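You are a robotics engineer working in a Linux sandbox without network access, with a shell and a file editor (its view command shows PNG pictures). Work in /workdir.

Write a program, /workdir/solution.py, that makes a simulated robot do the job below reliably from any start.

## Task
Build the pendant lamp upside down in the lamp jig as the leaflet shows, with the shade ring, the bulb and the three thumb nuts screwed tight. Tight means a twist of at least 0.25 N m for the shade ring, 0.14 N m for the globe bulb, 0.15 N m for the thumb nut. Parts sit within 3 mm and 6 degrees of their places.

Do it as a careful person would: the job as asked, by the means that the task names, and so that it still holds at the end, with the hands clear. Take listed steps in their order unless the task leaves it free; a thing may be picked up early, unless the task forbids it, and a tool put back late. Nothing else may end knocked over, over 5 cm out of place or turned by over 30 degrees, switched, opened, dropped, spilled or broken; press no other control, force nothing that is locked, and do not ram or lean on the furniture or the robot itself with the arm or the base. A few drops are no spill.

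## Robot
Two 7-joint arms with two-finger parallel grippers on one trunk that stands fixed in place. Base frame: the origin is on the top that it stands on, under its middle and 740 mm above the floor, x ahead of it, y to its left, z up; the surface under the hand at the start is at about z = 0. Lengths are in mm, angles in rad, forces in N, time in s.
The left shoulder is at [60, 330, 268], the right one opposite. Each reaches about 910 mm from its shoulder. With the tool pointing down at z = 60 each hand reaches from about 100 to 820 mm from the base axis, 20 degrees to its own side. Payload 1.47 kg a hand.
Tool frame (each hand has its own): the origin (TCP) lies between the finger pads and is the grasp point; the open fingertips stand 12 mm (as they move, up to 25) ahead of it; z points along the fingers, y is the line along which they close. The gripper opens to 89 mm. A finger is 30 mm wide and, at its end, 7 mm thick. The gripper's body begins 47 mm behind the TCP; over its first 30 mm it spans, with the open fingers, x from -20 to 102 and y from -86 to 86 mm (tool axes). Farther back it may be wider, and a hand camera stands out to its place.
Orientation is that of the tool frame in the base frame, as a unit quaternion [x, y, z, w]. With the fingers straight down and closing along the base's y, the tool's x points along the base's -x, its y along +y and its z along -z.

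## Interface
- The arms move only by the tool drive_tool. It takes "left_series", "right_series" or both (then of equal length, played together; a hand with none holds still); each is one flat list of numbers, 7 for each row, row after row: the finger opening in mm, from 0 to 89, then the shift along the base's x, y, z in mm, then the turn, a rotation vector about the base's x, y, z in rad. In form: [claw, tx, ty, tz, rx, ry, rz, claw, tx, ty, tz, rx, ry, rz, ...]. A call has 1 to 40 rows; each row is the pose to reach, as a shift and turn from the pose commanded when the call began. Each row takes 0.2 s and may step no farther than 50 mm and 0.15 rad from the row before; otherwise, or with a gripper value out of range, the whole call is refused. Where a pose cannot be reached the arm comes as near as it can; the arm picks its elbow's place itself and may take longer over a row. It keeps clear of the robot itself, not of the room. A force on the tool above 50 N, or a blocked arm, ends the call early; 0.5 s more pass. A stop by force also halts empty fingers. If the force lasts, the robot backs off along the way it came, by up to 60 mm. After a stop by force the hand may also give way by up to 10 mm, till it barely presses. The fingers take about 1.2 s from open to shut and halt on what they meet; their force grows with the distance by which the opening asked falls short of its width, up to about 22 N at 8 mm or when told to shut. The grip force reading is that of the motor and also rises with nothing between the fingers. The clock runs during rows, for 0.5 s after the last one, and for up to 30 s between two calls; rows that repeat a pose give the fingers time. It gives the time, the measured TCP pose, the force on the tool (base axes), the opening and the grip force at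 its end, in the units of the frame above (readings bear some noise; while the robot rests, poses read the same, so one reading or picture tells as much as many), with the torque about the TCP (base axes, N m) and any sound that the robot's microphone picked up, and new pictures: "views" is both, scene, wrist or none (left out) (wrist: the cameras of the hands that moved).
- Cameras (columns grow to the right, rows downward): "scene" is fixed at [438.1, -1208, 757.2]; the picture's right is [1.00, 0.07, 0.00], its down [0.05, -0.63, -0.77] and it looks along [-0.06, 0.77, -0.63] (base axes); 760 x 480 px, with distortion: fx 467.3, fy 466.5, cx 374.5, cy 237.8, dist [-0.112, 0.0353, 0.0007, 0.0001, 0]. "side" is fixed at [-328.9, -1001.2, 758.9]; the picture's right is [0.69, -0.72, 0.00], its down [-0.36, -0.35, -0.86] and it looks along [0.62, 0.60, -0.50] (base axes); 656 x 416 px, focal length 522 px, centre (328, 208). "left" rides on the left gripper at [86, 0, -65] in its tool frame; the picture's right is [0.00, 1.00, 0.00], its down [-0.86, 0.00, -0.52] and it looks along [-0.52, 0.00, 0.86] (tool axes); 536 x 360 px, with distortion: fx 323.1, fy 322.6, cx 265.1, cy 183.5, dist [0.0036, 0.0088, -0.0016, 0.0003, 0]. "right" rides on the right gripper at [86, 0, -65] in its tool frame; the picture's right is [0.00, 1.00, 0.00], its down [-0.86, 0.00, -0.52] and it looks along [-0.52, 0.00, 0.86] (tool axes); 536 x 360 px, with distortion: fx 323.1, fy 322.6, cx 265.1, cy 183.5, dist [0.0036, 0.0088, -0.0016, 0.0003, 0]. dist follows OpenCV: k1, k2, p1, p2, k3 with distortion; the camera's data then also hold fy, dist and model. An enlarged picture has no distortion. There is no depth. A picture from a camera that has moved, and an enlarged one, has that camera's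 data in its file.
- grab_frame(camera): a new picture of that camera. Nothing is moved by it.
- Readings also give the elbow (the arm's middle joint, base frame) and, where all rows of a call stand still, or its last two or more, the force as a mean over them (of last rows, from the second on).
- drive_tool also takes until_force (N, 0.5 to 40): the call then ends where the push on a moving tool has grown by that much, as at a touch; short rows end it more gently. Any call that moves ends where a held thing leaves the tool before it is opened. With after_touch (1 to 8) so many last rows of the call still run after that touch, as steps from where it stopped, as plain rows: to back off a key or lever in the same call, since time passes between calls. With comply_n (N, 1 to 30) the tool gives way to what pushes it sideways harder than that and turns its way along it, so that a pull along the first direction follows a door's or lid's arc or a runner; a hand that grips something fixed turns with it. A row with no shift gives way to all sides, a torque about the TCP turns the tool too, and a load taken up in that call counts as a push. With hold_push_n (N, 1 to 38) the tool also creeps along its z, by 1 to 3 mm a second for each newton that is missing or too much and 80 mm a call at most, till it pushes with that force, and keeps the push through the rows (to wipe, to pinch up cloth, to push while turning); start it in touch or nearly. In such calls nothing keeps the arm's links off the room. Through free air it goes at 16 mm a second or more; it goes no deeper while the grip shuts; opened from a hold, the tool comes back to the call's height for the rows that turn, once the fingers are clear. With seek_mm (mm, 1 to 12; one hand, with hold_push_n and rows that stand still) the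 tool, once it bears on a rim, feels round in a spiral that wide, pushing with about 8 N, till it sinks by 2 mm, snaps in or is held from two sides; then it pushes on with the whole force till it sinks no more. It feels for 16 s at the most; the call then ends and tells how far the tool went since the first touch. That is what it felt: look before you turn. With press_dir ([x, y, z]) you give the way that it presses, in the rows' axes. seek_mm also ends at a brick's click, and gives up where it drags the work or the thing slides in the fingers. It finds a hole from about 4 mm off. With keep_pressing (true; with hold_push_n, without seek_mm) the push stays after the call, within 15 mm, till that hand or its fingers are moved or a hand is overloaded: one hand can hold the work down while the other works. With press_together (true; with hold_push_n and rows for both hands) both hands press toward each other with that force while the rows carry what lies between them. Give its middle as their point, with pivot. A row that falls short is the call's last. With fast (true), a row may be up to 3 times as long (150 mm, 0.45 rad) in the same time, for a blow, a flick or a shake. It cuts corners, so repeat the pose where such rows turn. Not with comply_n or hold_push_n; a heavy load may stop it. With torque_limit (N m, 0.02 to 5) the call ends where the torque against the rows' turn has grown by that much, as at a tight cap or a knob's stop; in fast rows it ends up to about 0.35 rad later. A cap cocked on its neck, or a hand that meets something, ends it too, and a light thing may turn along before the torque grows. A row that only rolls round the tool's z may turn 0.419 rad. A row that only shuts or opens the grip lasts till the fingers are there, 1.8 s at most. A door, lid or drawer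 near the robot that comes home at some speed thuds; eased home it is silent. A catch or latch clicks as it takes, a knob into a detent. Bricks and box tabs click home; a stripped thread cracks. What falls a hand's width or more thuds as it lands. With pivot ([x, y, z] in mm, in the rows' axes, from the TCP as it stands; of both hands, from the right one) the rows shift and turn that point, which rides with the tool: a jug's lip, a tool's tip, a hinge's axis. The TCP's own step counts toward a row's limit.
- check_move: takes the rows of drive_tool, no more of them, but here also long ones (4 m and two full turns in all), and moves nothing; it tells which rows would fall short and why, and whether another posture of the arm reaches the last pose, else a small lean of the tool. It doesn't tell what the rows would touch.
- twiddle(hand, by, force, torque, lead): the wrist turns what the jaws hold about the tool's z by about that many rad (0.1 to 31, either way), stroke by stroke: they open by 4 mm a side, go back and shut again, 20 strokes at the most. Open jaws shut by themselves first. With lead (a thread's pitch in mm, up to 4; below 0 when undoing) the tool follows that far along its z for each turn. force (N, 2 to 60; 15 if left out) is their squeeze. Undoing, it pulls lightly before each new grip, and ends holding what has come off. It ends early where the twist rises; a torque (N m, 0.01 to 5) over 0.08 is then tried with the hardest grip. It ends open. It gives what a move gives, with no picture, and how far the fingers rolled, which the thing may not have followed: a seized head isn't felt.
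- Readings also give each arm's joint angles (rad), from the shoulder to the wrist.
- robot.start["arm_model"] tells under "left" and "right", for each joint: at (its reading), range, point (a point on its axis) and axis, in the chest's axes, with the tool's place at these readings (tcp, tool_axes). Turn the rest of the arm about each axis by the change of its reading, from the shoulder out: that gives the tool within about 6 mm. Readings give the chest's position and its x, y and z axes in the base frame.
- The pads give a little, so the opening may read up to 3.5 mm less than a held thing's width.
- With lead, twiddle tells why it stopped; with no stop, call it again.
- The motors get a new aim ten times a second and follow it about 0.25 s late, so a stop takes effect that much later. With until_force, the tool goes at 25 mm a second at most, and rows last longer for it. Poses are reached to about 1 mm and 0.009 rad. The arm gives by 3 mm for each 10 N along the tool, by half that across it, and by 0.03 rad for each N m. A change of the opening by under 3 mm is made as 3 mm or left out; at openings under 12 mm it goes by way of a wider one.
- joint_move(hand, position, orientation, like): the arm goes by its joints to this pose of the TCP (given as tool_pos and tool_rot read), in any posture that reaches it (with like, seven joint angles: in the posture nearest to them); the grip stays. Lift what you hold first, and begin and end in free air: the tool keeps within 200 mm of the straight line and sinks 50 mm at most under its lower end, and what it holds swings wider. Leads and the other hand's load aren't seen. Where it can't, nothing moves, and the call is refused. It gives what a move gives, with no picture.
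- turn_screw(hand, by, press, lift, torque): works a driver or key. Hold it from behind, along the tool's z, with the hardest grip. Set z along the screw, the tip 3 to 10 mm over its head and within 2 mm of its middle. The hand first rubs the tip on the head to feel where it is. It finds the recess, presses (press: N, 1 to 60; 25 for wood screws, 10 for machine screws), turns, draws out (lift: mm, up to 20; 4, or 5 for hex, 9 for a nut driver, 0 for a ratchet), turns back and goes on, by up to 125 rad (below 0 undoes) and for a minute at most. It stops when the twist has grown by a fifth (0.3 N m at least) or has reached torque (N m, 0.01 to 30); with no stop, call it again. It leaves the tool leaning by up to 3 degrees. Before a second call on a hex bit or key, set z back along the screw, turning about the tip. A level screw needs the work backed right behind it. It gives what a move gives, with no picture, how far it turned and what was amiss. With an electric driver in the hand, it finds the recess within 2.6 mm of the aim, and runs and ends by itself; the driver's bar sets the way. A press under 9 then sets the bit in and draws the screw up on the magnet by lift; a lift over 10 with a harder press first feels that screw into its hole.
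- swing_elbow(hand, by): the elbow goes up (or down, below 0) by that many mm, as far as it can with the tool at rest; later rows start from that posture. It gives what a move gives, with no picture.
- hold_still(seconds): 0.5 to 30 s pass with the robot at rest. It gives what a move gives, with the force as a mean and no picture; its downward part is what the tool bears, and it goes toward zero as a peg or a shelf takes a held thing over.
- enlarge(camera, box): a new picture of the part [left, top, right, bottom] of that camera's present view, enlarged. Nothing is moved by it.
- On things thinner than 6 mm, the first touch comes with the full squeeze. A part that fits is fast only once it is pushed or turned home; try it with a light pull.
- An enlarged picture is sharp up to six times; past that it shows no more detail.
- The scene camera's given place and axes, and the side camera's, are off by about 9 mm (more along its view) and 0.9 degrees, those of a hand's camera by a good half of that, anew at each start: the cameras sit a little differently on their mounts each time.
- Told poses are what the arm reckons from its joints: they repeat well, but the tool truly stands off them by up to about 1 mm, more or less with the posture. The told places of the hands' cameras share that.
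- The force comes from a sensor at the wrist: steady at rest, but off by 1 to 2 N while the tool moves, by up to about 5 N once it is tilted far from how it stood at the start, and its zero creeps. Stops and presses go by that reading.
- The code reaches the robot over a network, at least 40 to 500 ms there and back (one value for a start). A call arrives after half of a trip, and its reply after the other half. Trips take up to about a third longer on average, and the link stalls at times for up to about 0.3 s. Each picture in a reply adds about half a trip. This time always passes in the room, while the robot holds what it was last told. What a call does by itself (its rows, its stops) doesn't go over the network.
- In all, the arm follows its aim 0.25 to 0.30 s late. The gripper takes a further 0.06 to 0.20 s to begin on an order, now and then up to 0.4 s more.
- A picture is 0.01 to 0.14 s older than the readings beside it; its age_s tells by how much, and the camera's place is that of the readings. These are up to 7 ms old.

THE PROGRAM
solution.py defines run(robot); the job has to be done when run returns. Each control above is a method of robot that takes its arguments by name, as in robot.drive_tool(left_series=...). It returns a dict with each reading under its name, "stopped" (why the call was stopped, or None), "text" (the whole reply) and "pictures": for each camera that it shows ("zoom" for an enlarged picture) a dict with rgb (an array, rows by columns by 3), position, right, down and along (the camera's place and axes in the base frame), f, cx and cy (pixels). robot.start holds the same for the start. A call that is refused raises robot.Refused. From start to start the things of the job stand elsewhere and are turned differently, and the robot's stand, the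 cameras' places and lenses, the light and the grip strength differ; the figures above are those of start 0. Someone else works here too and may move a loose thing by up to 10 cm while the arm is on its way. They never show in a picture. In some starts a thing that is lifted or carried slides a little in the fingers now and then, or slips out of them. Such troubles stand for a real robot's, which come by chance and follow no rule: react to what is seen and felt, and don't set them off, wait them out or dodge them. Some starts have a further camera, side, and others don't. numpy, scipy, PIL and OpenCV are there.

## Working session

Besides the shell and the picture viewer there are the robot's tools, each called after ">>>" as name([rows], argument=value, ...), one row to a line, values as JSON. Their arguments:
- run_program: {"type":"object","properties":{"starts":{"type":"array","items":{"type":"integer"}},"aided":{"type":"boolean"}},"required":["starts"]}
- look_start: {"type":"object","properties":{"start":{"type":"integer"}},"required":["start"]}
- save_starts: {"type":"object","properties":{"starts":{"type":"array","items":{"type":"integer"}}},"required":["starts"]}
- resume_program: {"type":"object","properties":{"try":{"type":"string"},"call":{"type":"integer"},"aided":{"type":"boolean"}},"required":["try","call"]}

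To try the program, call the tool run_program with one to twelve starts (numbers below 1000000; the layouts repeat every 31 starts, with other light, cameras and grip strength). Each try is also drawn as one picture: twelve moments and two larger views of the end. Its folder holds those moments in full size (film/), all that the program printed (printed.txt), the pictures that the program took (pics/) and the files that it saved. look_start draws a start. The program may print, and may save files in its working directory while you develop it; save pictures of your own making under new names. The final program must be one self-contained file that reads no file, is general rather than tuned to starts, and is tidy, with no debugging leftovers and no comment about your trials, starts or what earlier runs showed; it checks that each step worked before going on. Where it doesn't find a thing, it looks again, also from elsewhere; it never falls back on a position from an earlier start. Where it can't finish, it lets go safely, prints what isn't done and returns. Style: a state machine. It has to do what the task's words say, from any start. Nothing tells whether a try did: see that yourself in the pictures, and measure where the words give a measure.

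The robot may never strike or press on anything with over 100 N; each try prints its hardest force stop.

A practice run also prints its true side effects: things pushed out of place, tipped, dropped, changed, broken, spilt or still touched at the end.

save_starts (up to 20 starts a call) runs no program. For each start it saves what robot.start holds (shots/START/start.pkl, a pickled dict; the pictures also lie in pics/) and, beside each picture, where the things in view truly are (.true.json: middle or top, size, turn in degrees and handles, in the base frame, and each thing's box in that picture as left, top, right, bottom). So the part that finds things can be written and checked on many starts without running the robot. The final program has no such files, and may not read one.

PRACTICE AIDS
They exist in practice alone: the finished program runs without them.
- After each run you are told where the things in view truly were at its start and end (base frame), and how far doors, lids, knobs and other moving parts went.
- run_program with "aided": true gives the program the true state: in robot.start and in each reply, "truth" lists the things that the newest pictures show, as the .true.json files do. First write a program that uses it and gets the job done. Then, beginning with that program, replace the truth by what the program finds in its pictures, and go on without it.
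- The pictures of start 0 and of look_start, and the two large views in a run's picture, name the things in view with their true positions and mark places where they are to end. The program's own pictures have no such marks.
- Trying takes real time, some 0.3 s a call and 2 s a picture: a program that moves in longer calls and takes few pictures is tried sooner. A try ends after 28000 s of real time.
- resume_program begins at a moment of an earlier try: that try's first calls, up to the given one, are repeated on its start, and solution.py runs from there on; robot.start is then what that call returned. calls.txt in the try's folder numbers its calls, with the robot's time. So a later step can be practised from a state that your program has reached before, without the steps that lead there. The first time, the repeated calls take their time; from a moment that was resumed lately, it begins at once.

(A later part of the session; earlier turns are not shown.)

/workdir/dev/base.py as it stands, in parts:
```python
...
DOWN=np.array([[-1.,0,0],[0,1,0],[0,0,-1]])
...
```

>>> run_program(starts=[0,1,2,3,7,12], aided=true)

```text
start 0: the program ran to its end; ended at 62 s after 47 calls; force stops 0; side effects: none; picture: runs/007_start0/film.png
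truly, at the start (base frame, mm): lamp socket middle [387.0, -407.0, 51.0], turned -43.0 degrees; neck sleeve middle [492.0, -92.0, 16.0], turned -145.0 degrees; brass collar middle [132.0, -182.0, 6.0], turned -63.0 degrees; dome shade middle [530.0, 261.0, 47.0], turned -130.0 degrees; heat washer middle [384.0, -11.0, 17.0], turned -72.0 degrees; wire guard middle [572.0, -631.0, 34.0], turned 39.0 degrees; shade ring middle [241.0, 95.0, 7.0], turned -123.0 degrees; globe bulb middle [311.0, -187.0, 20.0], turned 36.0 degrees; thumb nut middle [345.0, -131.0, 8.0], turned 23.0 degrees; thumb nut middle [319.0, -385.0, 8.0], turned 21.0 degrees; thumb nut middle [483.0, -176.0, 8.0], turned 51.0 degrees; socket block middle [485.0, -310.0, 19.0], turned -90.0 degrees; washer rest middle [384.0, -11.0, 8.0], turned -72.0 degrees; lamp leaflet middle [663.0, -188.0, 133.0], turned -87.0 degrees
truly, at the end (base frame, mm): lamp socket middle [387.0, -407.0, 51.0], turned -43.0 degrees; neck sleeve middle [492.0, -92.0, 16.0], turned -145.0 degrees; brass collar middle [132.0, -182.0, 6.0], turned -63.0 degrees; dome shade middle [530.0, 261.0, 47.0], turned -130.0 degrees; heat washer middle [384.0, -11.0, 17.0], turned -72.0 degrees; wire guard middle [572.0, -631.0, 34.0], turned 39.0 degrees; shade ring middle [241.0, 95.0, 7.0], turned -123.0 degrees; globe bulb middle [311.0, -187.0, 20.0], turned 36.0 degrees; thumb nut middle [345.0, -131.0, 8.0], turned 23.0 degrees; thumb nut middle [319.0, -385.0, 8.0], turned 21.0 degrees; thumb nut middle [483.0, -176.0, 8.0], turned 51.0 degrees; socket block middle [485.0, -310.0, 19.0], turned -90.0 degrees
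[-0.04, 0.04, 0.0] gap 88.8 0.0 J [0.681, 0.34, 0.176, 1.401, -0.058, 1.408, 0.016] stop None | 
off 22.32621777193801 time: 16.6
left_tool_pos: [449.4, -205.7, 299.1]
left_tool_rot: [-0.106, 0.994, 0.0, 0.001]
left_force: [-0.2, 0.7, -0.1]
left_moment: [-0.11, -0.03, 0.01]
left_finger_gap: 88.8
left_gripper_force: 0.0
left_joint angles: [0.857, 0.944, 0.37, 0.433, -0.307, 1.787, -1.916]
left_elbow: [220.0, 116.0, 3
off 52.003461423255295 time: 20.7
left_tool_pos: [444.4, -181.0, 276.0]
left_tool_rot: [-0.102, 0.99, 0.009, -0.097]
left_force: [0.1, 0.1, 0.1]
left_moment: [-0.01, 0.02, 0.0]
left_finger_gap: 88.8
left_gripper_force: 0.1
left_joint angles: [0.744, 0.942, 0.438, 0.511, -0.188, 1.834, -1.948]
left_elbow: [239.8, 133.9, 40
 t 31.2 p [449.6, -288.1, 300.2] q [0.248, 0.969, -0.002, 0.0] F [0.0, -0.2, 0.1] M [0.01, 0.0, -0.01] gap 88.8 0.0 J [-1.436, -0.935, 1.03, 2.068, 0.761, 1.651, 3.063] stop None | right joints allow a turn about the tool's z of: [0.349, -6.283]
[-1.436 -0.935  1.03   2.068  0.761  1.651  3.763] t 35.5 p [448.9, -288.6, 300.3] q [0.564, 0.826, 0.0, 0.001] F [-0.3, -0.7, 0.5] M [0.07, -0.02, 0.0] gap 88.8 0.0 J [-0.724, 0.386, 1.136, 1.576, 2.786, -1.407, 1.641] stop None | 
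[-1.436 -0.935  1.03   2.068  0.761  1.651  3.063] t 40.9 p [450.4, -287.7, 300.4] q [0.246, 0.969, -0.002, -0.001] F [-0.1, -0.2, 0.1] M [0.03, -0.01, -0.01] gap 88.8 0.0 J [-1.442, -0.935, 1.033, 2.065, 0.763, 1.655, 3.06] stop None | 
[-1.436 -0.935  1.03   2.068  0.761  1.651  2.463] t 42.5 p [450.4, -287.9, 300.4] q [-0.049, 0.999, -0.002, -0.001] F [-0.3, -0.2, 0.1] M [0.03, -0.04, -0.01] gap 88.8 0.0 J [-1.412, -0.901, 1.033, 2.07, 0.737, 1.625, 2.489] stop None | 
[-1.436 -0.935  1.03   2.068  0.761  1.651  1.863] t 44.0 p [450.3, -287.7, 300.2] q [-0.344, 0.939, -0.001, -0.001] F [0.0, -0.1, -0.4] M [0.01, 0.01, -0.01] gap 88.8 0.0 J [-1.401, -0.89, 1.033, 2.073, 0.728, 1.616, 1.892] stop None | 
[-1.436 -0.935  1.03   2.068  0.761  1.651  1.263] t 45.6 p [450.3, -287.8, 300.5] q [-0.606, 0.795, -0.001, -0.001] F [-0.1, -0.3, -0.4] M [0.05, 0.0, -0.01] gap 88.8 0.1 J [-1.395, -0.883, 1.031, 2.073, 0.723, 1.611, 1.297] stop None | 
off 8.714355971613719 time: 58.2
left_tool_pos: [330.0, 400.1, 329.4]
left_tool_rot: [0.001, 1.0, 0.001, -0.001]
left_force: [-0.1, 0.4, 0.0]
left_moment: [-0.05, -0.01, 0.01]
left_finger_gap: 88.8
left_gripper_force: 0.1
left_joint angles: [0.426, -0.787, -0.442, 2.327, -0.309, 1.557, -3.033]
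left_elbow: [-89.1, 421.8,

start 1: the program ran to its end; ended at 60 s after 47 calls; force stops 0; side effects: none; picture: runs/007_start1/film.png
truly, at the start (base frame, mm): lamp socket middle [502.0, -183.0, 51.0], turned -158.0 degrees; neck sleeve middle [327.0, -411.0, 16.0], turned 162.0 degrees; brass collar middle [502.0, -27.0, 6.0], turned 9.0 degrees; dome shade middle [512.0, 290.0, 47.0], turned -158.0 degrees; heat washer middle [382.0, 32.0, 17.0], turned -110.0 degrees; wire guard middle [409.0, -668.0, 34.0], turned -149.0 degrees; shade ring middle [247.0, -192.0, 7.0], turned 172.0 degrees; globe bulb middle [466.0, -468.0, 20.0], turned -167.0 degrees; thumb nut middle [302.0, -75.0, 8.0], turned 166.0 degrees; thumb nut middle [150.0, 46.0, 8.0], turned 26.0 degrees; thumb nut middle [231.0, -323.0, 8.0], turned -87.0 degrees; washer rest middle [382.0, 32.0, 8.0], turned -110.0 degrees; lamp leaflet middle [674.0, -150.0, 133.0], turned -90.0 degrees; socket block middle [485.0, -310.0, 19.0], turned -90.0 degrees
truly, at the end (base frame, mm): lamp socket middle [502.0, -183.0, 51.0], turned -158.0 degrees; neck sleeve middle [327.0, -411.0, 16.0], turned 162.0 degrees; brass collar middle [502.0, -27.0, 6.0], turned 9.0 degrees; dome shade middle [512.0, 290.0, 47.0], turned -158.0 degrees; heat washer middle [382.0, 32.0, 17.0], turned -110.0 degrees; wire guard middle [409.0, -668.0, 34.0], turned -149.0 degrees; shade ring middle [247.0, -192.0, 7.0], turned 172.0 degrees; globe bulb middle [466.0, -468.0, 20.0], turned -167.0 degrees; thumb nut middle [302.0, -75.0, 8.0], turned 166.0 degrees; thumb nut middle [150.0, 46.0, 8.0], turned 26.0 degrees; thumb nut middle [231.0, -323.0, 8.0], turned -87.0 degrees; socket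 block middle [485.0, -310.0, 19.0], turned -90.0 degrees
8  1.543 -0.047  1.372 -0.633] t 9.9 p [450.0, -49.8, 300.1] q [0.753, -0.658, -0.003, -0.001] F [0.3, -0.2, -0.2] M [0.02, 0.06, 0.02] gap 88.8 0.1 J [0.6, 0.236, 0.201, 1.545, -0.049, 1.37, -0.63] stop None | 
[ 0.611  0.237  0.188  1.543 -0.047  1.372 -0.033] t 11.5 p [450.5, -49.7, 299.6] q [0.914, -0.405, -0.003, 0.0] F [0.2, -0.5, -0.3] M [0.08, 0.04, 0.01] gap 88.8 0.0 J [0.641, 0.236, 0.152, 1.543, -0.035, 1.37, -0.04] stop None | 
off 29.937267744401787 time: 20.2
left_tool_pos: [463.8, -145.6, 286.2]
left_tool_rot: [-0.1, 0.988, 0.011, -0.118]
left_force: [0.3, -0.1, -0.3]
left_moment: [0.02, 0.06, 0.0]
left_finger_gap: 88.8
left_gripper_force: 0.0
left_joint angles: [0.668, 0.894, 0.405, 0.565, -0.126, 1.862, -2.018]
left_elbow: [249.9, 154.1, 41
 t 30.9 p [450.0, -250.3, 300.9] q [0.247, 0.969, 0.002, 0.0] F [0.0, -0.1, 0.0] M [0.03, 0.0, 0.0] gap 88.8 0.1 J [-1.48, -1.087, 1.023, 2.032, 0.885, 1.78, 3.058] stop None | right joints allow a turn about the tool's z of: [0.175, -6.283]
[-1.48  -1.087  1.023  2.032  0.885  1.78   3.758] t 37.2 p [449.8, -250.7, 300.8] q [0.566, 0.825, 0.001, 0.0] F [0.0, 0.0, 0.0] M [-0.01, -0.01, 0.01] gap 88.8 0.1 J [-0.572, 0.396, 1.073, 1.539, 2.794, -1.414, 1.726] stop None | 
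[-1.48  -1.087  1.023  2.032  0.885  1.78   3.058] t 41.9 p [450.0, -250.8, 300.6] q [0.247, 0.969, 0.005, 0.0] F [0.0, 0.2, 0.0] M [-0.03, 0.0, -0.01] gap 88.8 0.0 J [-1.48, -1.087, 1.021, 2.035, 0.888, 1.78, 3.056] stop None | 
[-1.48  -1.087  1.023  2.032  0.885  1.78   2.458] t 43.4 p [450.4, -250.3, 300.5] q [-0.051, 0.999, 0.003, 0.0] F [-0.1, 0.2, -0.2] M [-0.04, -0.01, 0.01] gap 88.8 0.0 J [-1.454, -1.047, 1.031, 2.035, 0.859, 1.747, 2.48] stop None | 
[-1.48  -1.087  1.023  2.032  0.885  1.78   1.858] t 45.0 p [450.1, -250.3, 300.6] q [-0.344, 0.939, 0.002, 0.0] F [-0.1, -0.1, 0.0] M [0.0, 0.0, -0.01] gap 88.8 0.1 J [-1.447, -1.038, 1.033, 2.035, 0.852, 1.742, 1.883] stop None | 
[-1.48  -1.087  1.023  2.032  0.885  1.78   1.258] t 46.6 p [449.8, -251.0, 301.3] q [-0.607, 0.794, 0.001, 0.001] F [-0.2, 0.1, -0.2] M [-0.02, -0.04, 0.0] gap 88.8 0.0 J [-1.508, -1.124, 1.012, 2.025, 0.908, 1.813, 1.23] stop None | 
off 26.74957943594626 time: 56.5
left_tool_pos: [330.8, 399.3, 329.7]
left_tool_rot: [0.002, 1.0, 0.001, -0.001]
left_force: [0.6, -0.2, -0.1]
left_moment: [0.03, 0.09, 0.01]
left_finger_gap: 88.8
left_gripper_force: 0.1
left_joint angles: [0.428, -0.784, -0.442, 2.323, -0.307, 1.555, -3.033]
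left_elbow: [-87.9, 422.1, 5

start 2: the program ran to its end; ended at 62 s after 47 calls; force stops 0; side effects: none; picture: runs/007_start2/film.png
truly, at the start (base frame, mm): lamp socket middle [512.0, -194.0, 51.0], turned -126.0 degrees; neck sleeve middle [314.0, -227.0, 16.0], turned -125.0 degrees; brass collar middle [163.0, 20.0, 6.0], turned 68.0 degrees; dome shade middle [540.0, 258.0, 47.0], turned -170.0 degrees; heat washer middle [386.0, -6.0, 17.0], turned -76.0 degrees; wire guard middle [512.0, -582.0, 34.0], turned 10.0 degrees; shade ring middle [515.0, -29.0, 7.0], turned 130.0 degrees; globe bulb middle [387.0, -403.0, 20.0], turned -112.0 degrees; thumb nut middle [253.0, 97.0, 8.0], turned -40.0 degrees; thumb nut middle [246.0, -411.0, 8.0], turned -171.0 degrees; thumb nut middle [259.0, -66.0, 8.0], turned -53.0 degrees; socket block middle [485.0, -310.0, 19.0], turned -90.0 degrees; lamp leaflet middle [674.0, -150.0, 133.0], turned -90.0 degrees; washer rest middle [386.0, -6.0, 8.0], turned -76.0 degrees
truly, at the end (base frame, mm): lamp socket middle [512.0, -194.0, 51.0], turned -126.0 degrees; neck sleeve middle [314.0, -227.0, 16.0], turned -125.0 degrees; brass collar middle [163.0, 20.0, 6.0], turned 68.0 degrees; dome shade middle [540.0, 258.0, 47.0], turned -170.0 degrees; heat washer middle [386.0, -6.0, 17.0], turned -76.0 degrees; wire guard middle [512.0, -582.0, 34.0], turned 10.0 degrees; shade ring middle [515.0, -29.0, 7.0], turned 130.0 degrees; globe bulb middle [387.0, -403.0, 20.0], turned -112.0 degrees; thumb nut middle [253.0, 97.0, 8.0], turned -40.0 degrees; thumb nut middle [246.0, -411.0, 8.0], turned -171.0 degrees; thumb nut middle [259.0, -66.0, 8.0], turned -53.0 degrees; socket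 block middle [485.0, -310.0, 19.0], turned -90.0 degrees
.011, -0.118]
left_force: [0.2, 0.4, -0.2]
left_moment: [-0.07, 0.03, 0.01]
left_finger_gap: 88.9
left_gripper_force: 0.0
left_joint angles: [0.82, 0.895, -0.089, 0.529, 0.246, 1.888, -2.128]
left_elbow: [242.0, 141.9, 
STOP stopped in row 14 (left hand): the arm was blocked (forearm on something outside); the commanded pose is now the measured one
 t 32.7 p [450.5, -249.4, 300.3] q [0.247, 0.969, 0.001, -0.001] F [0.2, -0.2, 0.0] M [0.04, 0.02, 0.01] gap 88.9 0.0 J [1.306, -0.487, -0.901, 2.096, -0.38, 1.377, -2.1] stop None | right joints allow a turn about the tool's z of: [5.411, -1.571] / hardest press of base, trunk or arm so far: 56 N / stops so far: 1
[ 1.306 -0.487 -0.901  2.096 -0.38   1.377 -1.4  ] t 35.1 p [450.5, -249.6, 299.9] q [0.564, 0.826, -0.001, -0.001] F [-0.2, 0.1, -0.2] M [-0.01, -0.03, 0.0] gap 88.9 0.1 J [1.258, -0.461, -0.871, 2.1, -0.354, 1.367, -1.424] stop None | hardest press of base, trunk or arm so far: 56 N / stops so far: 1
[ 1.306 -0.487 -0.901  2.096 -0.38   1.377 -2.1  ] t 36.9 p [450.5, -249.8, 300.5] q [0.246, 0.969, 0.0, -0.002] F [0.2, -0.2, -0.4] M [0.03, 0.03, 0.0] gap 88.9 0.1 J [1.272, -0.468, -0.88, 2.096, -0.36, 1.372, -2.119] stop None | hardest press of base, trunk or arm so far: 56 N / stops so far: 1
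[ 1.306 -0.487 -0.901  2.096 -0.38   1.377 -2.7  ] t 38.6 p [450.5, -249.6, 300.4] q [-0.051, 0.999, 0.002, -0.002] F [0.1, -0.4, -0.1] M [0.06, 0.02, 0.0] gap 88.9 0.0 J [1.279, -0.471, -0.885, 2.096, -0.361, 1.374, -2.719] stop None | hardest press of base, trunk or arm so far: 56 N / stops so far: 1
[ 1.306 -0.487 -0.901  2.096 -0.38   1.377 -3.3  ] t 40.4 p [450.7, -249.3, 300.1] q [-0.344, 0.939, 0.0, 0.001] F [0.0, -0.4, 0.3] M [0.05, -0.01, 0.01] gap 88.9 0.0 J [1.827, -1.005, -1.042, 2.04, -0.827, 1.709, -2.908] stop None | hardest press of base, trunk or arm so far: 56 N / stops so far: 1
[ 1.306 -0.487 -0.901  2.096 -0.38   1.377 -3.9  ] t 44.9 p [451.3, -249.6, 300.3] q [-0.606, 0.795, 0.004, 0.002] F [0.2, -0.2, 0.3] M [0.04, 0.02, 0.0] gap 88.9 0.2 J [0.997, 0.433, -1.141, 1.534, -2.74, -1.431, -1.468] stop None | hardest press of base, trunk or arm so far: 56 N / stops so far: 1
off 43.63897340680691 time: 54.7
left_tool_pos: [330.1, 395.0, 328.1]
left_tool_rot: [0.001, 1.0, -0.003, -0.001]
left_force: [-0.1, 0.1, 0.1]
left_moment: [-0.01, -0.03, -0.01]
left_finger_gap: 88.9
left_gripper_force: 0.0
left_joint angles: [0.623, -0.862, -0.541, 2.321, -0.396, 1.604, -2.906]
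left_elbow: [-80.9, 464.9

start 3: the program ran to its end; ended at 65 s after 47 calls; force stops 0; side effects: none; picture: runs/007_start3/film.png
truly, at the start (base frame, mm): lamp socket middle [346.0, -406.0, 51.0], turned -2.0 degrees; neck sleeve middle [465.0, 3.0, 16.0], turned 21.0 degrees; brass collar middle [223.0, -62.0, 6.0], turned -178.0 degrees; dome shade middle [557.0, 316.0, 47.0], turned 140.0 degrees; heat washer middle [329.0, 38.0, 17.0], turned -87.0 degrees; wire guard middle [561.0, -603.0, 34.0], turned -94.0 degrees; shade ring middle [478.0, -99.0, 7.0], turned -64.0 degrees; globe bulb middle [354.0, -219.0, 20.0], turned -21.0 degrees; thumb nut middle [468.0, -179.0, 8.0], turned 81.0 degrees; thumb nut middle [375.0, -334.0, 8.0], turned -17.0 degrees; thumb nut middle [276.0, -122.0, 8.0], turned 36.0 degrees; socket block middle [485.0, -310.0, 19.0], turned -90.0 degrees; washer rest middle [329.0, 38.0, 8.0], turned -87.0 degrees; lamp leaflet middle [674.0, -150.0, 133.0], turned -90.0 degrees
truly, at the end (base frame, mm): lamp socket middle [346.0, -406.0, 51.0], turned -2.0 degrees; neck sleeve middle [465.0, 3.0, 16.0], turned 21.0 degrees; brass collar middle [223.0, -62.0, 6.0], turned -178.0 degrees; dome shade middle [557.0, 316.0, 47.0], turned 140.0 degrees; heat washer middle [329.0, 38.0, 17.0], turned -87.0 degrees; wire guard middle [561.0, -603.0, 34.0], turned -94.0 degrees; shade ring middle [478.0, -99.0, 7.0], turned -64.0 degrees; globe bulb middle [354.0, -219.0, 20.0], turned -21.0 degrees; thumb nut middle [468.0, -179.0, 8.0], turned 81.0 degrees; thumb nut middle [375.0, -334.0, 8.0], turned -17.0 degrees; thumb nut middle [276.0, -122.0, 8.0], turned 36.0 degrees; socket block middle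 [485.0, -310.0, 19.0], turned -90.0 degrees
-0.049  1.367 -0.64 ] t 10.1 p [449.9, -50.8, 301.1] q [0.751, -0.661, 0.002, -0.003] F [0.2, -0.1, 0.0] M [0.01, 0.04, 0.0] gap 88.8 0.2 J [0.592, 0.232, 0.215, 1.548, -0.058, 1.365, -0.632] stop None | 
[ 0.609  0.234  0.192  1.545 -0.049  1.367 -0.04 ] t 11.9 p [450.0, -50.7, 300.7] q [0.912, -0.411, 0.0, -0.004] F [-0.1, 0.0, -0.1] M [0.0, -0.01, 0.0] gap 88.8 0.1 J [0.634, 0.236, 0.166, 1.543, -0.045, 1.37, -0.042] stop None | 
off 30.40427601506079 time: 21.6
left_tool_pos: [463.7, -146.3, 285.2]
left_tool_rot: [-0.099, 0.988, 0.012, -0.119]
left_force: [0.1, 0.3, -0.6]
left_moment: [-0.03, 0.05, 0.0]
left_finger_gap: 88.8
left_gripper_force: 0.0
left_joint angles: [0.675, 0.915, 0.412, 0.529, -0.133, 1.881, -2.016]
left_elbow: [250.9, 150.0, 
 t 32.2 p [449.9, -250.3, 300.4] q [0.245, 0.969, 0.0, 0.001] F [-0.7, 0.4, 0.1] M [-0.06, -0.1, 0.01] gap 88.8 0.1 J [-1.475, -1.087, 1.023, 2.033, 0.883, 1.775, 3.056] stop None | right joints allow a turn about the tool's z of: [0.175, -6.283]
[-1.475 -1.087  1.023  2.033  0.883  1.775  3.756] t 38.9 p [449.8, -249.6, 300.0] q [0.561, 0.828, 0.0, 0.002] F [-0.3, -0.1, 0.0] M [0.02, -0.05, 0.0] gap 88.8 0.1 J [-0.62, 0.436, 1.176, 1.548, 2.731, -1.428, 1.773] stop None | 
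[-1.475 -1.087  1.023  2.033  0.883  1.775  3.056] t 44.0 p [450.0, -249.7, 300.2] q [0.244, 0.97, 0.001, 0.001] F [-0.2, 0.3, 0.0] M [-0.03, -0.03, 0.0] gap 88.8 0.2 J [-1.473, -1.082, 1.023, 2.033, 0.881, 1.772, 3.058] stop None | 
[-1.475 -1.087  1.023  2.033  0.883  1.775  2.456] t 45.8 p [449.9, -249.6, 300.1] q [-0.055, 0.998, 0.001, 0.001] F [-0.3, -0.1, 0.2] M [0.01, -0.03, 0.0] gap 88.8 0.1 J [-1.447, -1.045, 1.031, 2.039, 0.857, 1.742, 2.477] stop None | 
[-1.475 -1.087  1.023  2.033  0.883  1.775  1.856] t 47.6 p [449.8, -249.6, 300.3] q [-0.346, 0.938, 0.001, 0.001] F [-0.6, 0.2, 0.0] M [-0.04, -0.09, 0.0] gap 88.8 0.0 J [-1.443, -1.04, 1.031, 2.039, 0.852, 1.738, 1.883] stop None | 
[-1.475 -1.087  1.023  2.033  0.883  1.775  1.256] t 49.4 p [450.3, -249.6, 301.1] q [-0.607, 0.794, 0.0, 0.001] F [-0.6, 0.0, -0.1] M [0.02, -0.1, 0.0] gap 88.8 0.1 J [-1.506, -1.127, 1.012, 2.026, 0.911, 1.813, 1.234] stop None | 
off 26.66102023554236 time: 60.3
left_tool_pos: [330.3, 400.5, 330.3]
left_tool_rot: [0.001, 1.0, 0.0, 0.001]
left_force: [-0.3, -0.1, -0.1]
left_moment: [0.01, -0.04, 0.0]
left_finger_gap: 88.8
left_gripper_force: 0.0
left_joint angles: [0.449, -0.796, -0.456, 2.323, -0.319, 1.56, -3.021]
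left_elbow: [-88.9, 427.1, 507.

start 7: the program ran to its end; ended at 66 s after 47 calls; force stops 0; side effects: none; picture: runs/007_start7/film.png
truly, at the start (base frame, mm): lamp socket middle [353.0, -376.0, 51.0], turned 1.0 degrees; neck sleeve middle [211.0, 26.0, 16.0], turned -131.0 degrees; brass collar middle [200.0, -150.0, 6.0], turned -50.0 degrees; dome shade middle [502.0, 248.0, 47.0], turned -93.0 degrees; heat washer middle [359.0, 15.0, 17.0], turned -70.0 degrees; wire guard middle [506.0, -532.0, 34.0], turned 96.0 degrees; shade ring middle [477.0, -119.0, 7.0], turned -71.0 degrees; globe bulb middle [334.0, -200.0, 20.0], turned 0.0 degrees; thumb nut middle [121.0, -181.0, 8.0], turned 180.0 degrees; thumb nut middle [536.0, -24.0, 8.0], turned 7.0 degrees; thumb nut middle [390.0, -267.0, 8.0], turned 70.0 degrees; washer rest middle [359.0, 15.0, 8.0], turned -70.0 degrees; socket block middle [485.0, -310.0, 19.0], turned -90.0 degrees; lamp leaflet middle [679.0, -145.0, 133.0], turned -89.0 degrees
truly, at the end (base frame, mm): lamp socket middle [353.0, -376.0, 51.0], turned 1.0 degrees; neck sleeve middle [211.0, 26.0, 16.0], turned -131.0 degrees; brass collar middle [200.0, -150.0, 6.0], turned -50.0 degrees; dome shade middle [502.0, 248.0, 47.0], turned -93.0 degrees; heat washer middle [359.0, 15.0, 17.0], turned -70.0 degrees; wire guard middle [506.0, -532.0, 34.0], turned 96.0 degrees; shade ring middle [477.0, -119.0, 7.0], turned -71.0 degrees; globe bulb middle [334.0, -200.0, 20.0], turned 0.0 degrees; thumb nut middle [121.0, -181.0, 8.0], turned 180.0 degrees; thumb nut middle [536.0, -24.0, 8.0], turned 7.0 degrees; thumb nut middle [390.0, -267.0, 8.0], turned 70.0 degrees; socket block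 middle [485.0, -310.0, 19.0], turned -90.0 degrees
  1.569 -0.005  1.356 -0.669] t 9.9 p [449.7, -45.1, 300.6] q [0.753, -0.658, 0.001, -0.001] F [-0.1, -0.2, 0.0] M [0.03, -0.02, 0.01] gap 88.7 0.0 J [0.78, 0.215, -0.016, 1.566, 0.002, 1.36, -0.672] stop None | 
[ 0.742  0.213  0.028  1.569 -0.005  1.356 -0.069] t 11.7 p [449.6, -45.2, 300.5] q [0.913, -0.407, 0.0, 0.0] F [0.1, -0.2, -0.1] M [0.02, 0.01, 0.0] gap 88.7 0.0 J [0.813, 0.215, -0.052, 1.566, 0.01, 1.361, -0.079] stop None | 
off 26.388254963146014 time: 22.6
left_tool_pos: [467.2, -141.1, 287.3]
left_tool_rot: [-0.099, 0.987, 0.012, -0.125]
left_force: [0.1, 0.3, -1.0]
left_moment: [-0.05, 0.05, 0.01]
left_finger_gap: 88.7
left_gripper_force: 0.1
left_joint angles: [0.719, 0.935, 0.243, 0.463, 0.0, 1.918, -2.061]
left_elbow: [252.1, 145.0, 40
 t 34.7 p [449.2, -246.8, 301.0] q [0.247, 0.969, 0.0, 0.002] F [0.0, 0.0, 0.0] M [0.01, 0.0, 0.0] gap 88.7 0.1 J [-1.482, -1.108, 1.016, 2.03, 0.897, 1.794, 3.058] stop None | right joints allow a turn about the tool's z of: [0.175, -6.283]
[-1.482 -1.108  1.016  2.03   0.897  1.794  3.758] t 41.2 p [449.9, -247.2, 300.8] q [0.563, 0.826, 0.002, 0.003] F [-0.2, 0.1, 0.3] M [0.0, -0.03, 0.0] gap 88.7 0.1 J [-0.614, 0.433, 1.173, 1.546, 2.735, -1.424, 1.78] stop None | 
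[-1.482 -1.108  1.016  2.03   0.897  1.794  3.058] t 46.0 p [449.3, -247.1, 302.0] q [0.247, 0.969, -0.001, 0.002] F [0.0, -0.1, 0.3] M [0.03, 0.0, -0.01] gap 88.7 0.1 J [-1.48, -1.103, 1.018, 2.028, 0.89, 1.791, 3.061] stop None | 
[-1.482 -1.108  1.016  2.03   0.897  1.794  2.458] t 47.7 p [449.6, -247.1, 301.7] q [-0.052, 0.999, 0.0, 0.002] F [-0.3, 0.2, 0.1] M [-0.02, -0.05, 0.01] gap 88.7 0.0 J [-1.452, -1.065, 1.026, 2.033, 0.867, 1.759, 2.477] stop None | 
[-1.482 -1.108  1.016  2.03   0.897  1.794  1.858] t 49.5 p [449.7, -247.2, 301.6] q [-0.342, 0.94, 0.0, 0.002] F [-0.4, -0.1, 0.2] M [0.02, -0.05, 0.0] gap 88.7 0.0 J [-1.45, -1.059, 1.026, 2.033, 0.864, 1.754, 1.887] stop None | 
[-1.482 -1.108  1.016  2.03   0.897  1.794  1.258] t 51.4 p [449.3, -246.9, 301.2] q [-0.605, 0.796, -0.001, 0.002] F [-0.3, -0.2, 0.0] M [0.05, -0.05, 0.0] gap 88.7 0.0 J [-1.506, -1.141, 1.007, 2.026, 0.922, 1.824, 1.237] stop None | 
off 26.93287953413077 time: 62.2
left_tool_pos: [329.7, 400.6, 329.8]
left_tool_rot: [0.0, 1.0, 0.0, 0.003]
left_force: [0.0, -0.2, -0.2]
left_moment: [0.03, 0.0, 0.0]
left_finger_gap: 88.7
left_gripper_force: 0.1
left_joint angles: [0.593, -0.859, -0.532, 2.321, -0.394, 1.597, -2.929]
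left_elbow: [-83.9, 458.9, 494.2]
r

start 12: the program ran to its end; ended at 64 s after 47 calls; force stops 0; side effects: none; picture: runs/007_start12/film.png
truly, at the start (base frame, mm): lamp socket middle [257.0, -343.0, 51.0], turned -154.0 degrees; neck sleeve middle [180.0, -88.0, 16.0], turned 162.0 degrees; brass collar middle [279.0, -138.0, 6.0], turned -99.0 degrees; dome shade middle [457.0, 285.0, 47.0], turned -135.0 degrees; heat washer middle [377.0, 26.0, 17.0], turned -102.0 degrees; wire guard middle [510.0, -548.0, 34.0], turned -12.0 degrees; shade ring middle [482.0, -185.0, 7.0], turned 174.0 degrees; globe bulb middle [284.0, -236.0, 20.0], turned 90.0 degrees; thumb nut middle [241.0, 20.0, 8.0], turned 131.0 degrees; thumb nut middle [340.0, -368.0, 8.0], turned 82.0 degrees; thumb nut middle [327.0, -495.0, 8.0], turned -5.0 degrees; washer rest middle [377.0, 26.0, 8.0], turned -102.0 degrees; lamp leaflet middle [659.0, -133.0, 133.0], turned -95.0 degrees; socket block middle [485.0, -310.0, 19.0], turned -90.0 degrees
truly, at the end (base frame, mm): lamp socket middle [257.0, -343.0, 51.0], turned -154.0 degrees; neck sleeve middle [180.0, -88.0, 16.0], turned 162.0 degrees; brass collar middle [279.0, -138.0, 6.0], turned -99.0 degrees; dome shade middle [457.0, 285.0, 47.0], turned -135.0 degrees; heat washer middle [377.0, 26.0, 17.0], turned -102.0 degrees; wire guard middle [510.0, -548.0, 34.0], turned -12.0 degrees; shade ring middle [482.0, -185.0, 7.0], turned 174.0 degrees; globe bulb middle [284.0, -236.0, 20.0], turned 90.0 degrees; thumb nut middle [241.0, 20.0, 8.0], turned 131.0 degrees; thumb nut middle [340.0, -368.0, 8.0], turned 82.0 degrees; thumb nut middle [327.0, -495.0, 8.0], turned -5.0 degrees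; socket block middle [485.0, -310.0, 19.0], turned -90.0 degrees
02  1.347 -0.694] t 9.9 p [450.3, -33.6, 300.0] q [0.751, -0.661, 0.002, 0.002] F [-0.4, -0.2, -0.2] M [0.03, -0.06, 0.0] gap 88.9 0.1 J [0.75, 0.183, -0.002, 1.609, 0.003, 1.344, -0.696] stop None | 
[ 0.721  0.185  0.03   1.607 -0.002  1.347 -0.094] t 11.7 p [450.4, -33.5, 299.9] q [0.912, -0.41, 0.002, 0.0] F [-0.1, 0.1, -0.3] M [-0.01, -0.02, 0.0] gap 88.9 0.1 J [0.778, 0.185, -0.031, 1.609, 0.003, 1.346, -0.099] stop None | 
off 19.504102132628418 time: 21.0
left_tool_pos: [473.5, -129.0, 290.4]
left_tool_rot: [-0.1, 0.986, 0.012, -0.13]
left_force: [-0.4, -0.1, -0.1]
left_moment: [0.0, -0.06, 0.0]
left_finger_gap: 88.9
left_gripper_force: 0.0
left_joint angles: [0.693, 0.913, 0.239, 0.494, 0.009, 1.922, -2.082]
left_elbow: [254.0, 153.1, 406
 t 31.8 p [449.1, -233.4, 300.6] q [0.247, 0.969, 0.002, -0.001] F [0.1, -0.2, 0.1] M [0.03, 0.02, 0.01] gap 88.9 0.0 J [-1.503, -1.161, 1.009, 2.012, 0.941, 1.85, 3.056] stop None | right joints allow a turn about the tool's z of: [0.175, -6.283]
[-1.503 -1.161  1.009  2.012  0.941  1.85   3.756] t 37.7 p [448.7, -233.7, 300.9] q [0.563, 0.827, 0.0, -0.002] F [0.0, -0.4, 0.1] M [0.06, 0.0, 0.01] gap 88.9 0.0 J [-0.651, 0.578, 1.396, 1.548, 2.576, -1.496, 1.957] stop None | 
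[-1.503 -1.161  1.009  2.012  0.941  1.85   3.056] t 42.8 p [449.0, -232.9, 300.8] q [0.247, 0.969, 0.003, -0.001] F [-0.2, 0.0, 0.1] M [0.0, -0.03, 0.01] gap 88.9 0.0 J [-1.517, -1.182, 1.002, 2.011, 0.958, 1.869, 3.046] stop None | 
[-1.503 -1.161  1.009  2.012  0.941  1.85   2.456] t 44.8 p [449.1, -233.2, 300.6] q [-0.051, 0.999, 0.003, -0.002] F [-0.3, -0.2, 0.0] M [0.03, -0.03, 0.0] gap 88.9 0.1 J [-1.473, -1.115, 1.023, 2.016, 0.913, 1.813, 2.48] stop None | 
[-1.503 -1.161  1.009  2.012  0.941  1.85   1.856] t 46.6 p [449.0, -233.2, 300.8] q [-0.345, 0.938, 0.004, -0.002] F [-0.2, -0.1, 0.0] M [0.02, -0.03, 0.01] gap 88.9 0.0 J [-1.47, -1.108, 1.025, 2.014, 0.906, 1.81, 1.881] stop None | 
[-1.503 -1.161  1.009  2.012  0.941  1.85   1.256] t 48.4 p [448.8, -233.1, 300.8] q [-0.607, 0.794, 0.003, 0.0] F [-0.2, 0.0, 0.0] M [0.0, -0.03, 0.0] gap 88.9 0.1 J [-1.489, -1.141, 1.014, 2.014, 0.927, 1.834, 1.265] stop None | 
off 28.10498176480464 time: 59.4
left_tool_pos: [328.7, 399.3, 330.1]
left_tool_rot: [0.001, 1.0, -0.001, 0.003]
left_force: [-0.3, 0.0, 0.0]
left_moment: [0.01, -0.04, 0.0]
left_finger_gap: 88.9
left_gripper_force: 0.0
left_joint angles: [0.581, -0.855, -0.524, 2.323, -0.386, 1.597, -2.936]
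left_elbow: [-86.1, 456.9, 49
```

```bash
cd /workdir/dev
cat > ba.py <<'E'
import pickle,numpy as np,cv2,sys
from scipy.spatial.transform import Rotation as Rot
from scipy.optimize import least_squares
from scipy.sparse import lil_matrix
np.set_printoptions(precision=3,suppress=True,linewidth=200)
NOM_R=np.array([[0,1,0],[-0.85583,0,-0.51725],[-0.51725,0,0.85583]]).T  # columns: right, down, along in tool
NOM_P=np.array([86.25,0,-64.6])
def norm_pts(pic,uv):
    K=np.array([[pic['f'],0,pic['cx']],[0,pic.get('fy',pic['f']),pic['cy']],[0,0,1]])
    return cv2.undistortPoints(np.array(uv,float)[:,None],K,np.array(pic.get('dist',np.zeros(5)),float))[:,0]
def camR(pic):
    return Rot.from_matrix(np.c_[pic['right'],pic['down'],pic['along']]).as_matrix()
def tracks(views):
    sift=cv2.SIFT_create(contrastThreshold=0.02,enable_precise_upscale=True); F=[]
    for pic in views:
        g=cv2.cvtColor(pic['rgb'],cv2.COLOR_RGB2GRAY)
        m=np.full(g.shape,255,np.uint8); m[220:,:165]=0; m[220:,365:]=0; m[:6]=0
        k,d=sift.detectAndCompute(g,m); F.append((norm_pts(pic,[a.pt for a in k]),d))
    par={}
    def find(a):
        while par.setdefault(a,a)!=a: a=par[a]
        return a
    bf=cv2.BFMatcher()
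    for i in range(len(views)):
        for j in range(i):
            Ri,Rj=camR(views[i]),camR(views[j]); b=views[i]['position']-views[j]['position']
            if np.linalg.norm(b)<10: continue
            for m,n in bf.knnMatch(F[i][1],F[j][1],k=2):
                if m.distance<0.7*n.distance:
                    a=Ri@np.r_[F[i][0][m.queryIdx],1]; c=Rj@np.r_[F[j][0][m.trainIdx],1]
                    nn=np.cross(b,a); nn/=np.linalg.norm(nn)
                    if abs(nn@c)<0.03: par[find((i,m.queryIdx))]=find((j,m.trainIdx))
    G={}
    for a in list(par): G.setdefault(find(a),[]).append(a)
    obs=[];X=[]
    for t in G.values():
        if len(t)<3 or len(set(i for i,_ in t))<len(t): continue
        A=np.zeros((3,3));B=np.zeros(3)
        for i,k in t:
            d=camR(views[i])@np.r_[F[i][0][k],1]; d/=np.linalg.norm(d); P=np.eye(3)-np.outer(d,d); A+=P;B+=P@views[i]['position']
        x=np.linalg.solve(A,B)
        if not(-30<x[2]<300 and 100<x[0]<900): continue
        for i,k in t: obs.append((i,len(X),*F[i][0][k]))
        X.append(x)
    return np.array(obs),np.array(X)
def solve(P,Rs,obs,X,sp=0.3,sr=0.0007):
    n=len(P);vi=obs[:,0].astype(int);pi=obs[:,1].astype(int)
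    x=np.zeros(6+6*n);X=X.copy();w=np.ones(len(obs))
    def res(x,X):
        d=x[6:].reshape(n,6)
        R=Rot.from_rotvec(d[:,3:]).as_matrix()@Rs
        c=P+d[:,:3]+np.einsum('nij,j->ni',R,NOM_P+x[:3]); Rc=R@Rot.from_rotvec(x[3:6]).as_matrix()@NOM_R
        v=np.einsum('nji,nj->ni',Rc[vi],X[pi]-c[vi]); return (v[:,:2]/v[:,2:]-obs[:,2:])*323
    pri=np.r_[[1/5.]*3,[1/0.01]*3,np.tile([1/sp]*3+[1/sr]*3,n)]
    for it in range(14):
        r=res(x,X); e=np.linalg.norm(r,axis=1); s=max(0.3,4*0.6**it); w=1/(1+(e/s)**2)/0.2**2
        Jx=np.stack([(res(x+np.eye(len(x))[k]*1e-5,X)-r)/1e-5 for k in range(len(x))],2)
        JX=np.stack([(res(x,X+np.eye(3)[k]*1e-4)-r)/1e-4 for k in range(3)],2)
        H=np.einsum('n,nak,nal->kl',w,Jx,Jx)+np.diag(pri**2); g=np.einsum('n,nak,na->k',w,Jx,r)+pri**2*x
        V=np.zeros((len(X),3,3));np.add.at(V,pi,np.einsum('n,nak,nal->nkl',w,JX,JX));V+=np.eye(3)*1e-6
        W=np.zeros((len(X),len(x),3));np.add.at(W,pi,np.einsum('n,nak,nal->nkl',w,Jx,JX))
        gX=np.zeros((len(X),3));np.add.at(gX,pi,np.einsum('n,nak,na->nk',w,JX,r))
        Vi=np.linalg.inv(V);WV=W@Vi
        S=H-np.einsum('nka,nla->kl',WV,W);dx=-np.linalg.solve(S,g-np.einsum('nka,na->k',WV,gX))
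        x+=dx;X-=np.einsum('nab,nb->na',Vi,gX+np.einsum('nka,k->na',W,dx))
    return x,X,np.median(e),np.sqrt(np.diag(np.linalg.inv(S)))[:6]
if __name__=='__main__':
    out={}
    for s in (0,1,2,3,7,12):
        log,st=pickle.load(open(f'../runs/007_start{s}/log.pkl','rb'))
        for h in('left','right'):
            L=[l for l in log if l[0]==h and abs(l[3][h+'_joint angles'][4])<2]; V=[l[2] for l in L]
            obs,X=tracks(V); Rs=np.array([camR(v)@NOM_R.T for v in V])
            Pc=np.array([v['position']-R@NOM_P for v,R in zip(V,Rs)]); Pt=np.array([l[3][h+'_tool_pos'] for l in L])
            print(s,h,len(X),'tool-cam',(Pt-Pc).mean(0),(Pt-Pc).std(0))
            for nm,P in(('cam',Pc),('tool',Pt)):
                x,X2,e,sd=solve(P,Rs,obs,X); d=x[6:].reshape(-1,6)
                print('   ',nm,x[:3],x[3:6]*1000,'e %.2f'%e,'dp',d[:,:3].std(0),'dr',d[:,3:].std(0)*1000,'sd',sd*[1,1,1,1e3,1e3,1e3])
                out[s,h,nm]=x[:6]
    pickle.dump(out,open('cal007.pkl','wb'))
E
python3 ba.py
```

```text
0 left 255 tool-cam [-0.613  0.286 -0.278] [0.448 0.377 0.109]
    cam [ 1.563 -1.376 -2.663] [-4.465  5.147 -1.43 ] e 0.19 dp [0.132 0.142 0.196] dr [0.3   0.588 0.508] sd [0.303 0.294 0.696 0.684 0.653 1.394]
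    tool [ 1.239 -1.829 -4.177] [-4.032  5.33  -3.666] e 0.19 dp [0.178 0.111 0.149] dr [0.35  0.525 0.461] sd [0.302 0.294 0.694 0.684 0.653 1.395]
0 right 362 tool-cam [-1.431  0.001  0.198] [0.113 0.156 0.207]
    cam [  2.917   1.294 -11.692] [-4.087 -4.354  1.089] e 0.16 dp [0.081 0.071 0.187] dr [0.176 0.372 0.369] sd [0.398 0.36  0.713 0.797 0.703 1.313]
    tool [  3.079   1.183 -12.052] [-3.997 -4.508  0.932] e 0.16 dp [0.084 0.112 0.186] dr [0.181 0.367 0.367] sd [0.398 0.36  0.712 0.797 0.704 1.313]
1 left 406 tool-cam [-0.667 -0.236 -0.25 ] [0.289 0.223 0.228]
    cam [ 3.442  3.882 -6.07 ] [-0.489 14.271 -7.484] e 0.16 dp [0.105 0.11  0.156] dr [0.191 0.221 0.337] sd [0.279 0.265 0.672 0.601 0.589 1.28 ]
    tool [ 3.58   3.735 -6.488] [-0.397 14.17  -7.952] e 0.16 dp [0.12  0.094 0.201] dr [0.251 0.184 0.25 ] sd [0.279 0.265 0.672 0.601 0.589 1.279]
1 right 407 tool-cam [-1.434 -1.141  0.39 ] [0.125 0.191 0.201]
    cam [ 5.186 -4.211 -8.931] [ 1.084 -8.699 -1.669] e 0.16 dp [0.066 0.141 0.281] dr [0.333 0.406 0.471] sd [0.393 0.348 0.765 0.736 0.654 1.435]
    tool [ 5.289 -4.23  -9.044] [ 1.195 -8.611 -2.407] e 0.16 dp [0.093 0.2   0.328] dr [0.397 0.397 0.509] sd [0.393 0.348 0.765 0.736 0.654 1.435]
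2 left 312 tool-cam [-0.307  0.443 -0.033] [0.323 0.249 0.386]
    cam [2.72  4.279 6.201] [-0.068 -6.362 -2.736] e 0.17 dp [0.178 0.127 0.162] dr [0.327 0.349 0.294] sd [0.279 0.269 0.679 0.624 0.602 1.312]
    tool [2.865 4.488 5.525] [ 0.264 -6.296 -1.897] e 0.16 dp [0.142 0.145 0.297] dr [0.383 0.481 0.251] sd [0.28  0.269 0.679 0.624 0.602 1.305]
2 right 139 tool-cam [-1.347  0.42   0.205] [0.123 0.149 0.123]
    cam [-0.482 -1.427  0.198] [-5.012 -5.805  0.65 ] e 0.12 dp [0.078 0.099 0.169] dr [0.157 0.056 0.088] sd [4.83  0.982 4.986 1.347 1.101 9.852]
    tool [-0.569 -1.566 -0.012] [-5.128 -5.778  0.694] e 0.11 dp [0.051 0.026 0.143] dr [0.233 0.127 0.078] sd [4.83  0.98  4.987 1.346 1.1   9.853]
3 left 265 tool-cam [ 0.113 -0.577 -0.234] [0.363 0.266 0.271]
    cam [-0.85   5.959 -1.054] [7.98  2.143 8.886] e 0.16 dp [0.144 0.127 0.255] dr [0.191 0.456 0.154] sd [0.291 0.274 0.684 0.639 0.632 1.28 ]
    tool [-0.978  5.955 -1.911] [ 7.542  1.853 10.03 ] e 0.16 dp [0.229 0.165 0.165] dr [0.325 0.392 0.125] sd [0.291 0.275 0.682 0.643 0.632 1.281]
3 right 363 tool-cam [ 0.796 -0.904  0.122] [0.202 0.266 0.403]
    cam [1.442 0.76  2.183] [-5.21  -0.6    4.382] e 0.17 dp [0.125 0.148 0.19 ] dr [0.172 0.222 0.211] sd [0.409 0.377 0.771 0.842 0.748 1.525]
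    tool [1.647 1.116 1.557] [-5.254 -0.732  4.585] e 0.17 dp [0.125 0.142 0.094] dr [0.195 0.2   0.256] sd [0.41  0.379 0.771 0.845 0.749 1.525]
7 left 261 tool-cam [ 0.79   0.221 -0.416] [0.242 0.24  0.189]
    cam [-1.523  3.86  -0.576] [ 5.326  0.377 -1.112] e 0.17 dp [0.11  0.139 0.155] dr [0.162 0.33  0.252] sd [0.298 0.303 0.688 0.736 0.663 1.273]
    tool [-1.502  3.873 -1.176] [ 5.672  0.179 -2.052] e 0.17 dp [0.104 0.057 0.264] dr [0.254 0.23  0.144] sd [0.298 0.302 0.688 0.734 0.662 1.268]
7 right 225 tool-cam [1.119 0.843 0.326] [0.242 0.296 0.173]
    cam [ 0.531 -7.142  1.157] [ 3.076 -1.456  0.925] e 0.16 dp [0.092 0.126 0.241] dr [0.228 0.274 0.358] sd [0.411 0.382 0.775 0.856 0.738 1.511]
    tool [ 0.657 -6.904 -0.353] [ 3.641 -1.147  0.905] e 0.16 dp [0.152 0.28  0.292] dr [0.288 0.338 0.305] sd [0.411 0.385 0.775 0.862 0.739 1.516]
12 left 370 tool-cam [ 0.743  0.032 -0.171] [0.193 0.212 0.421]
    cam [-1.929 -2.736  0.921] [-4.756  2.858 -0.26 ] e 0.17 dp [0.141 0.209 0.19 ] dr [0.31  0.404 0.734] sd [0.271 0.265 0.678 0.616 0.59  1.291]
    tool [-1.832 -2.704  0.712] [-4.263  2.847 -0.488] e 0.17 dp [0.198 0.251 0.258] dr [0.281 0.293 0.797] sd [0.271 0.265 0.678 0.617 0.591 1.297]
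12 right 278 tool-cam [1.235 0.747 0.268] [0.136 0.126 0.197]
    cam [-0.486  4.516 -2.561] [-0.939 -7.73   7.398] e 0.17 dp [0.079 0.236 0.176] dr [0.45  0.223 0.623] sd [0.405 0.366 0.784 0.815 0.754 1.477]
    tool [-0.278  4.626 -2.828] [-0.92  -7.737  7.505] e 0.17 dp [0.083 0.245 0.196] dr [0.444 0.244 0.664] sd [0.405 0.366 0.784 0.814 0.753 1.477]
```

```bash
cd /workdir/dev; python3 -c "
import pickle,numpy as np,cv2
from PIL import Image
rows=[]
for s,h in ((0,'right'),(1,'left')):
    log,st=pickle.load(open(f'../runs/007_start{s}/log.pkl','rb'))
    A=np.array([l[2]['rgb'] for l in log if l[0]==h]).astype(np.float32)
    m=(A.mean(0)/255)**0.6*255
    rows.append(cv2.resize(np.hstack([m[210:,:190],m[210:,346:]]),None,fx=4,fy=4,interpolation=cv2.INTER_CUBIC))
Image.fromarray(np.clip(np.vstack(rows),0,255).astype(np.uint8)).save('../pics/m.png')
"
```

```text
(no output)
```

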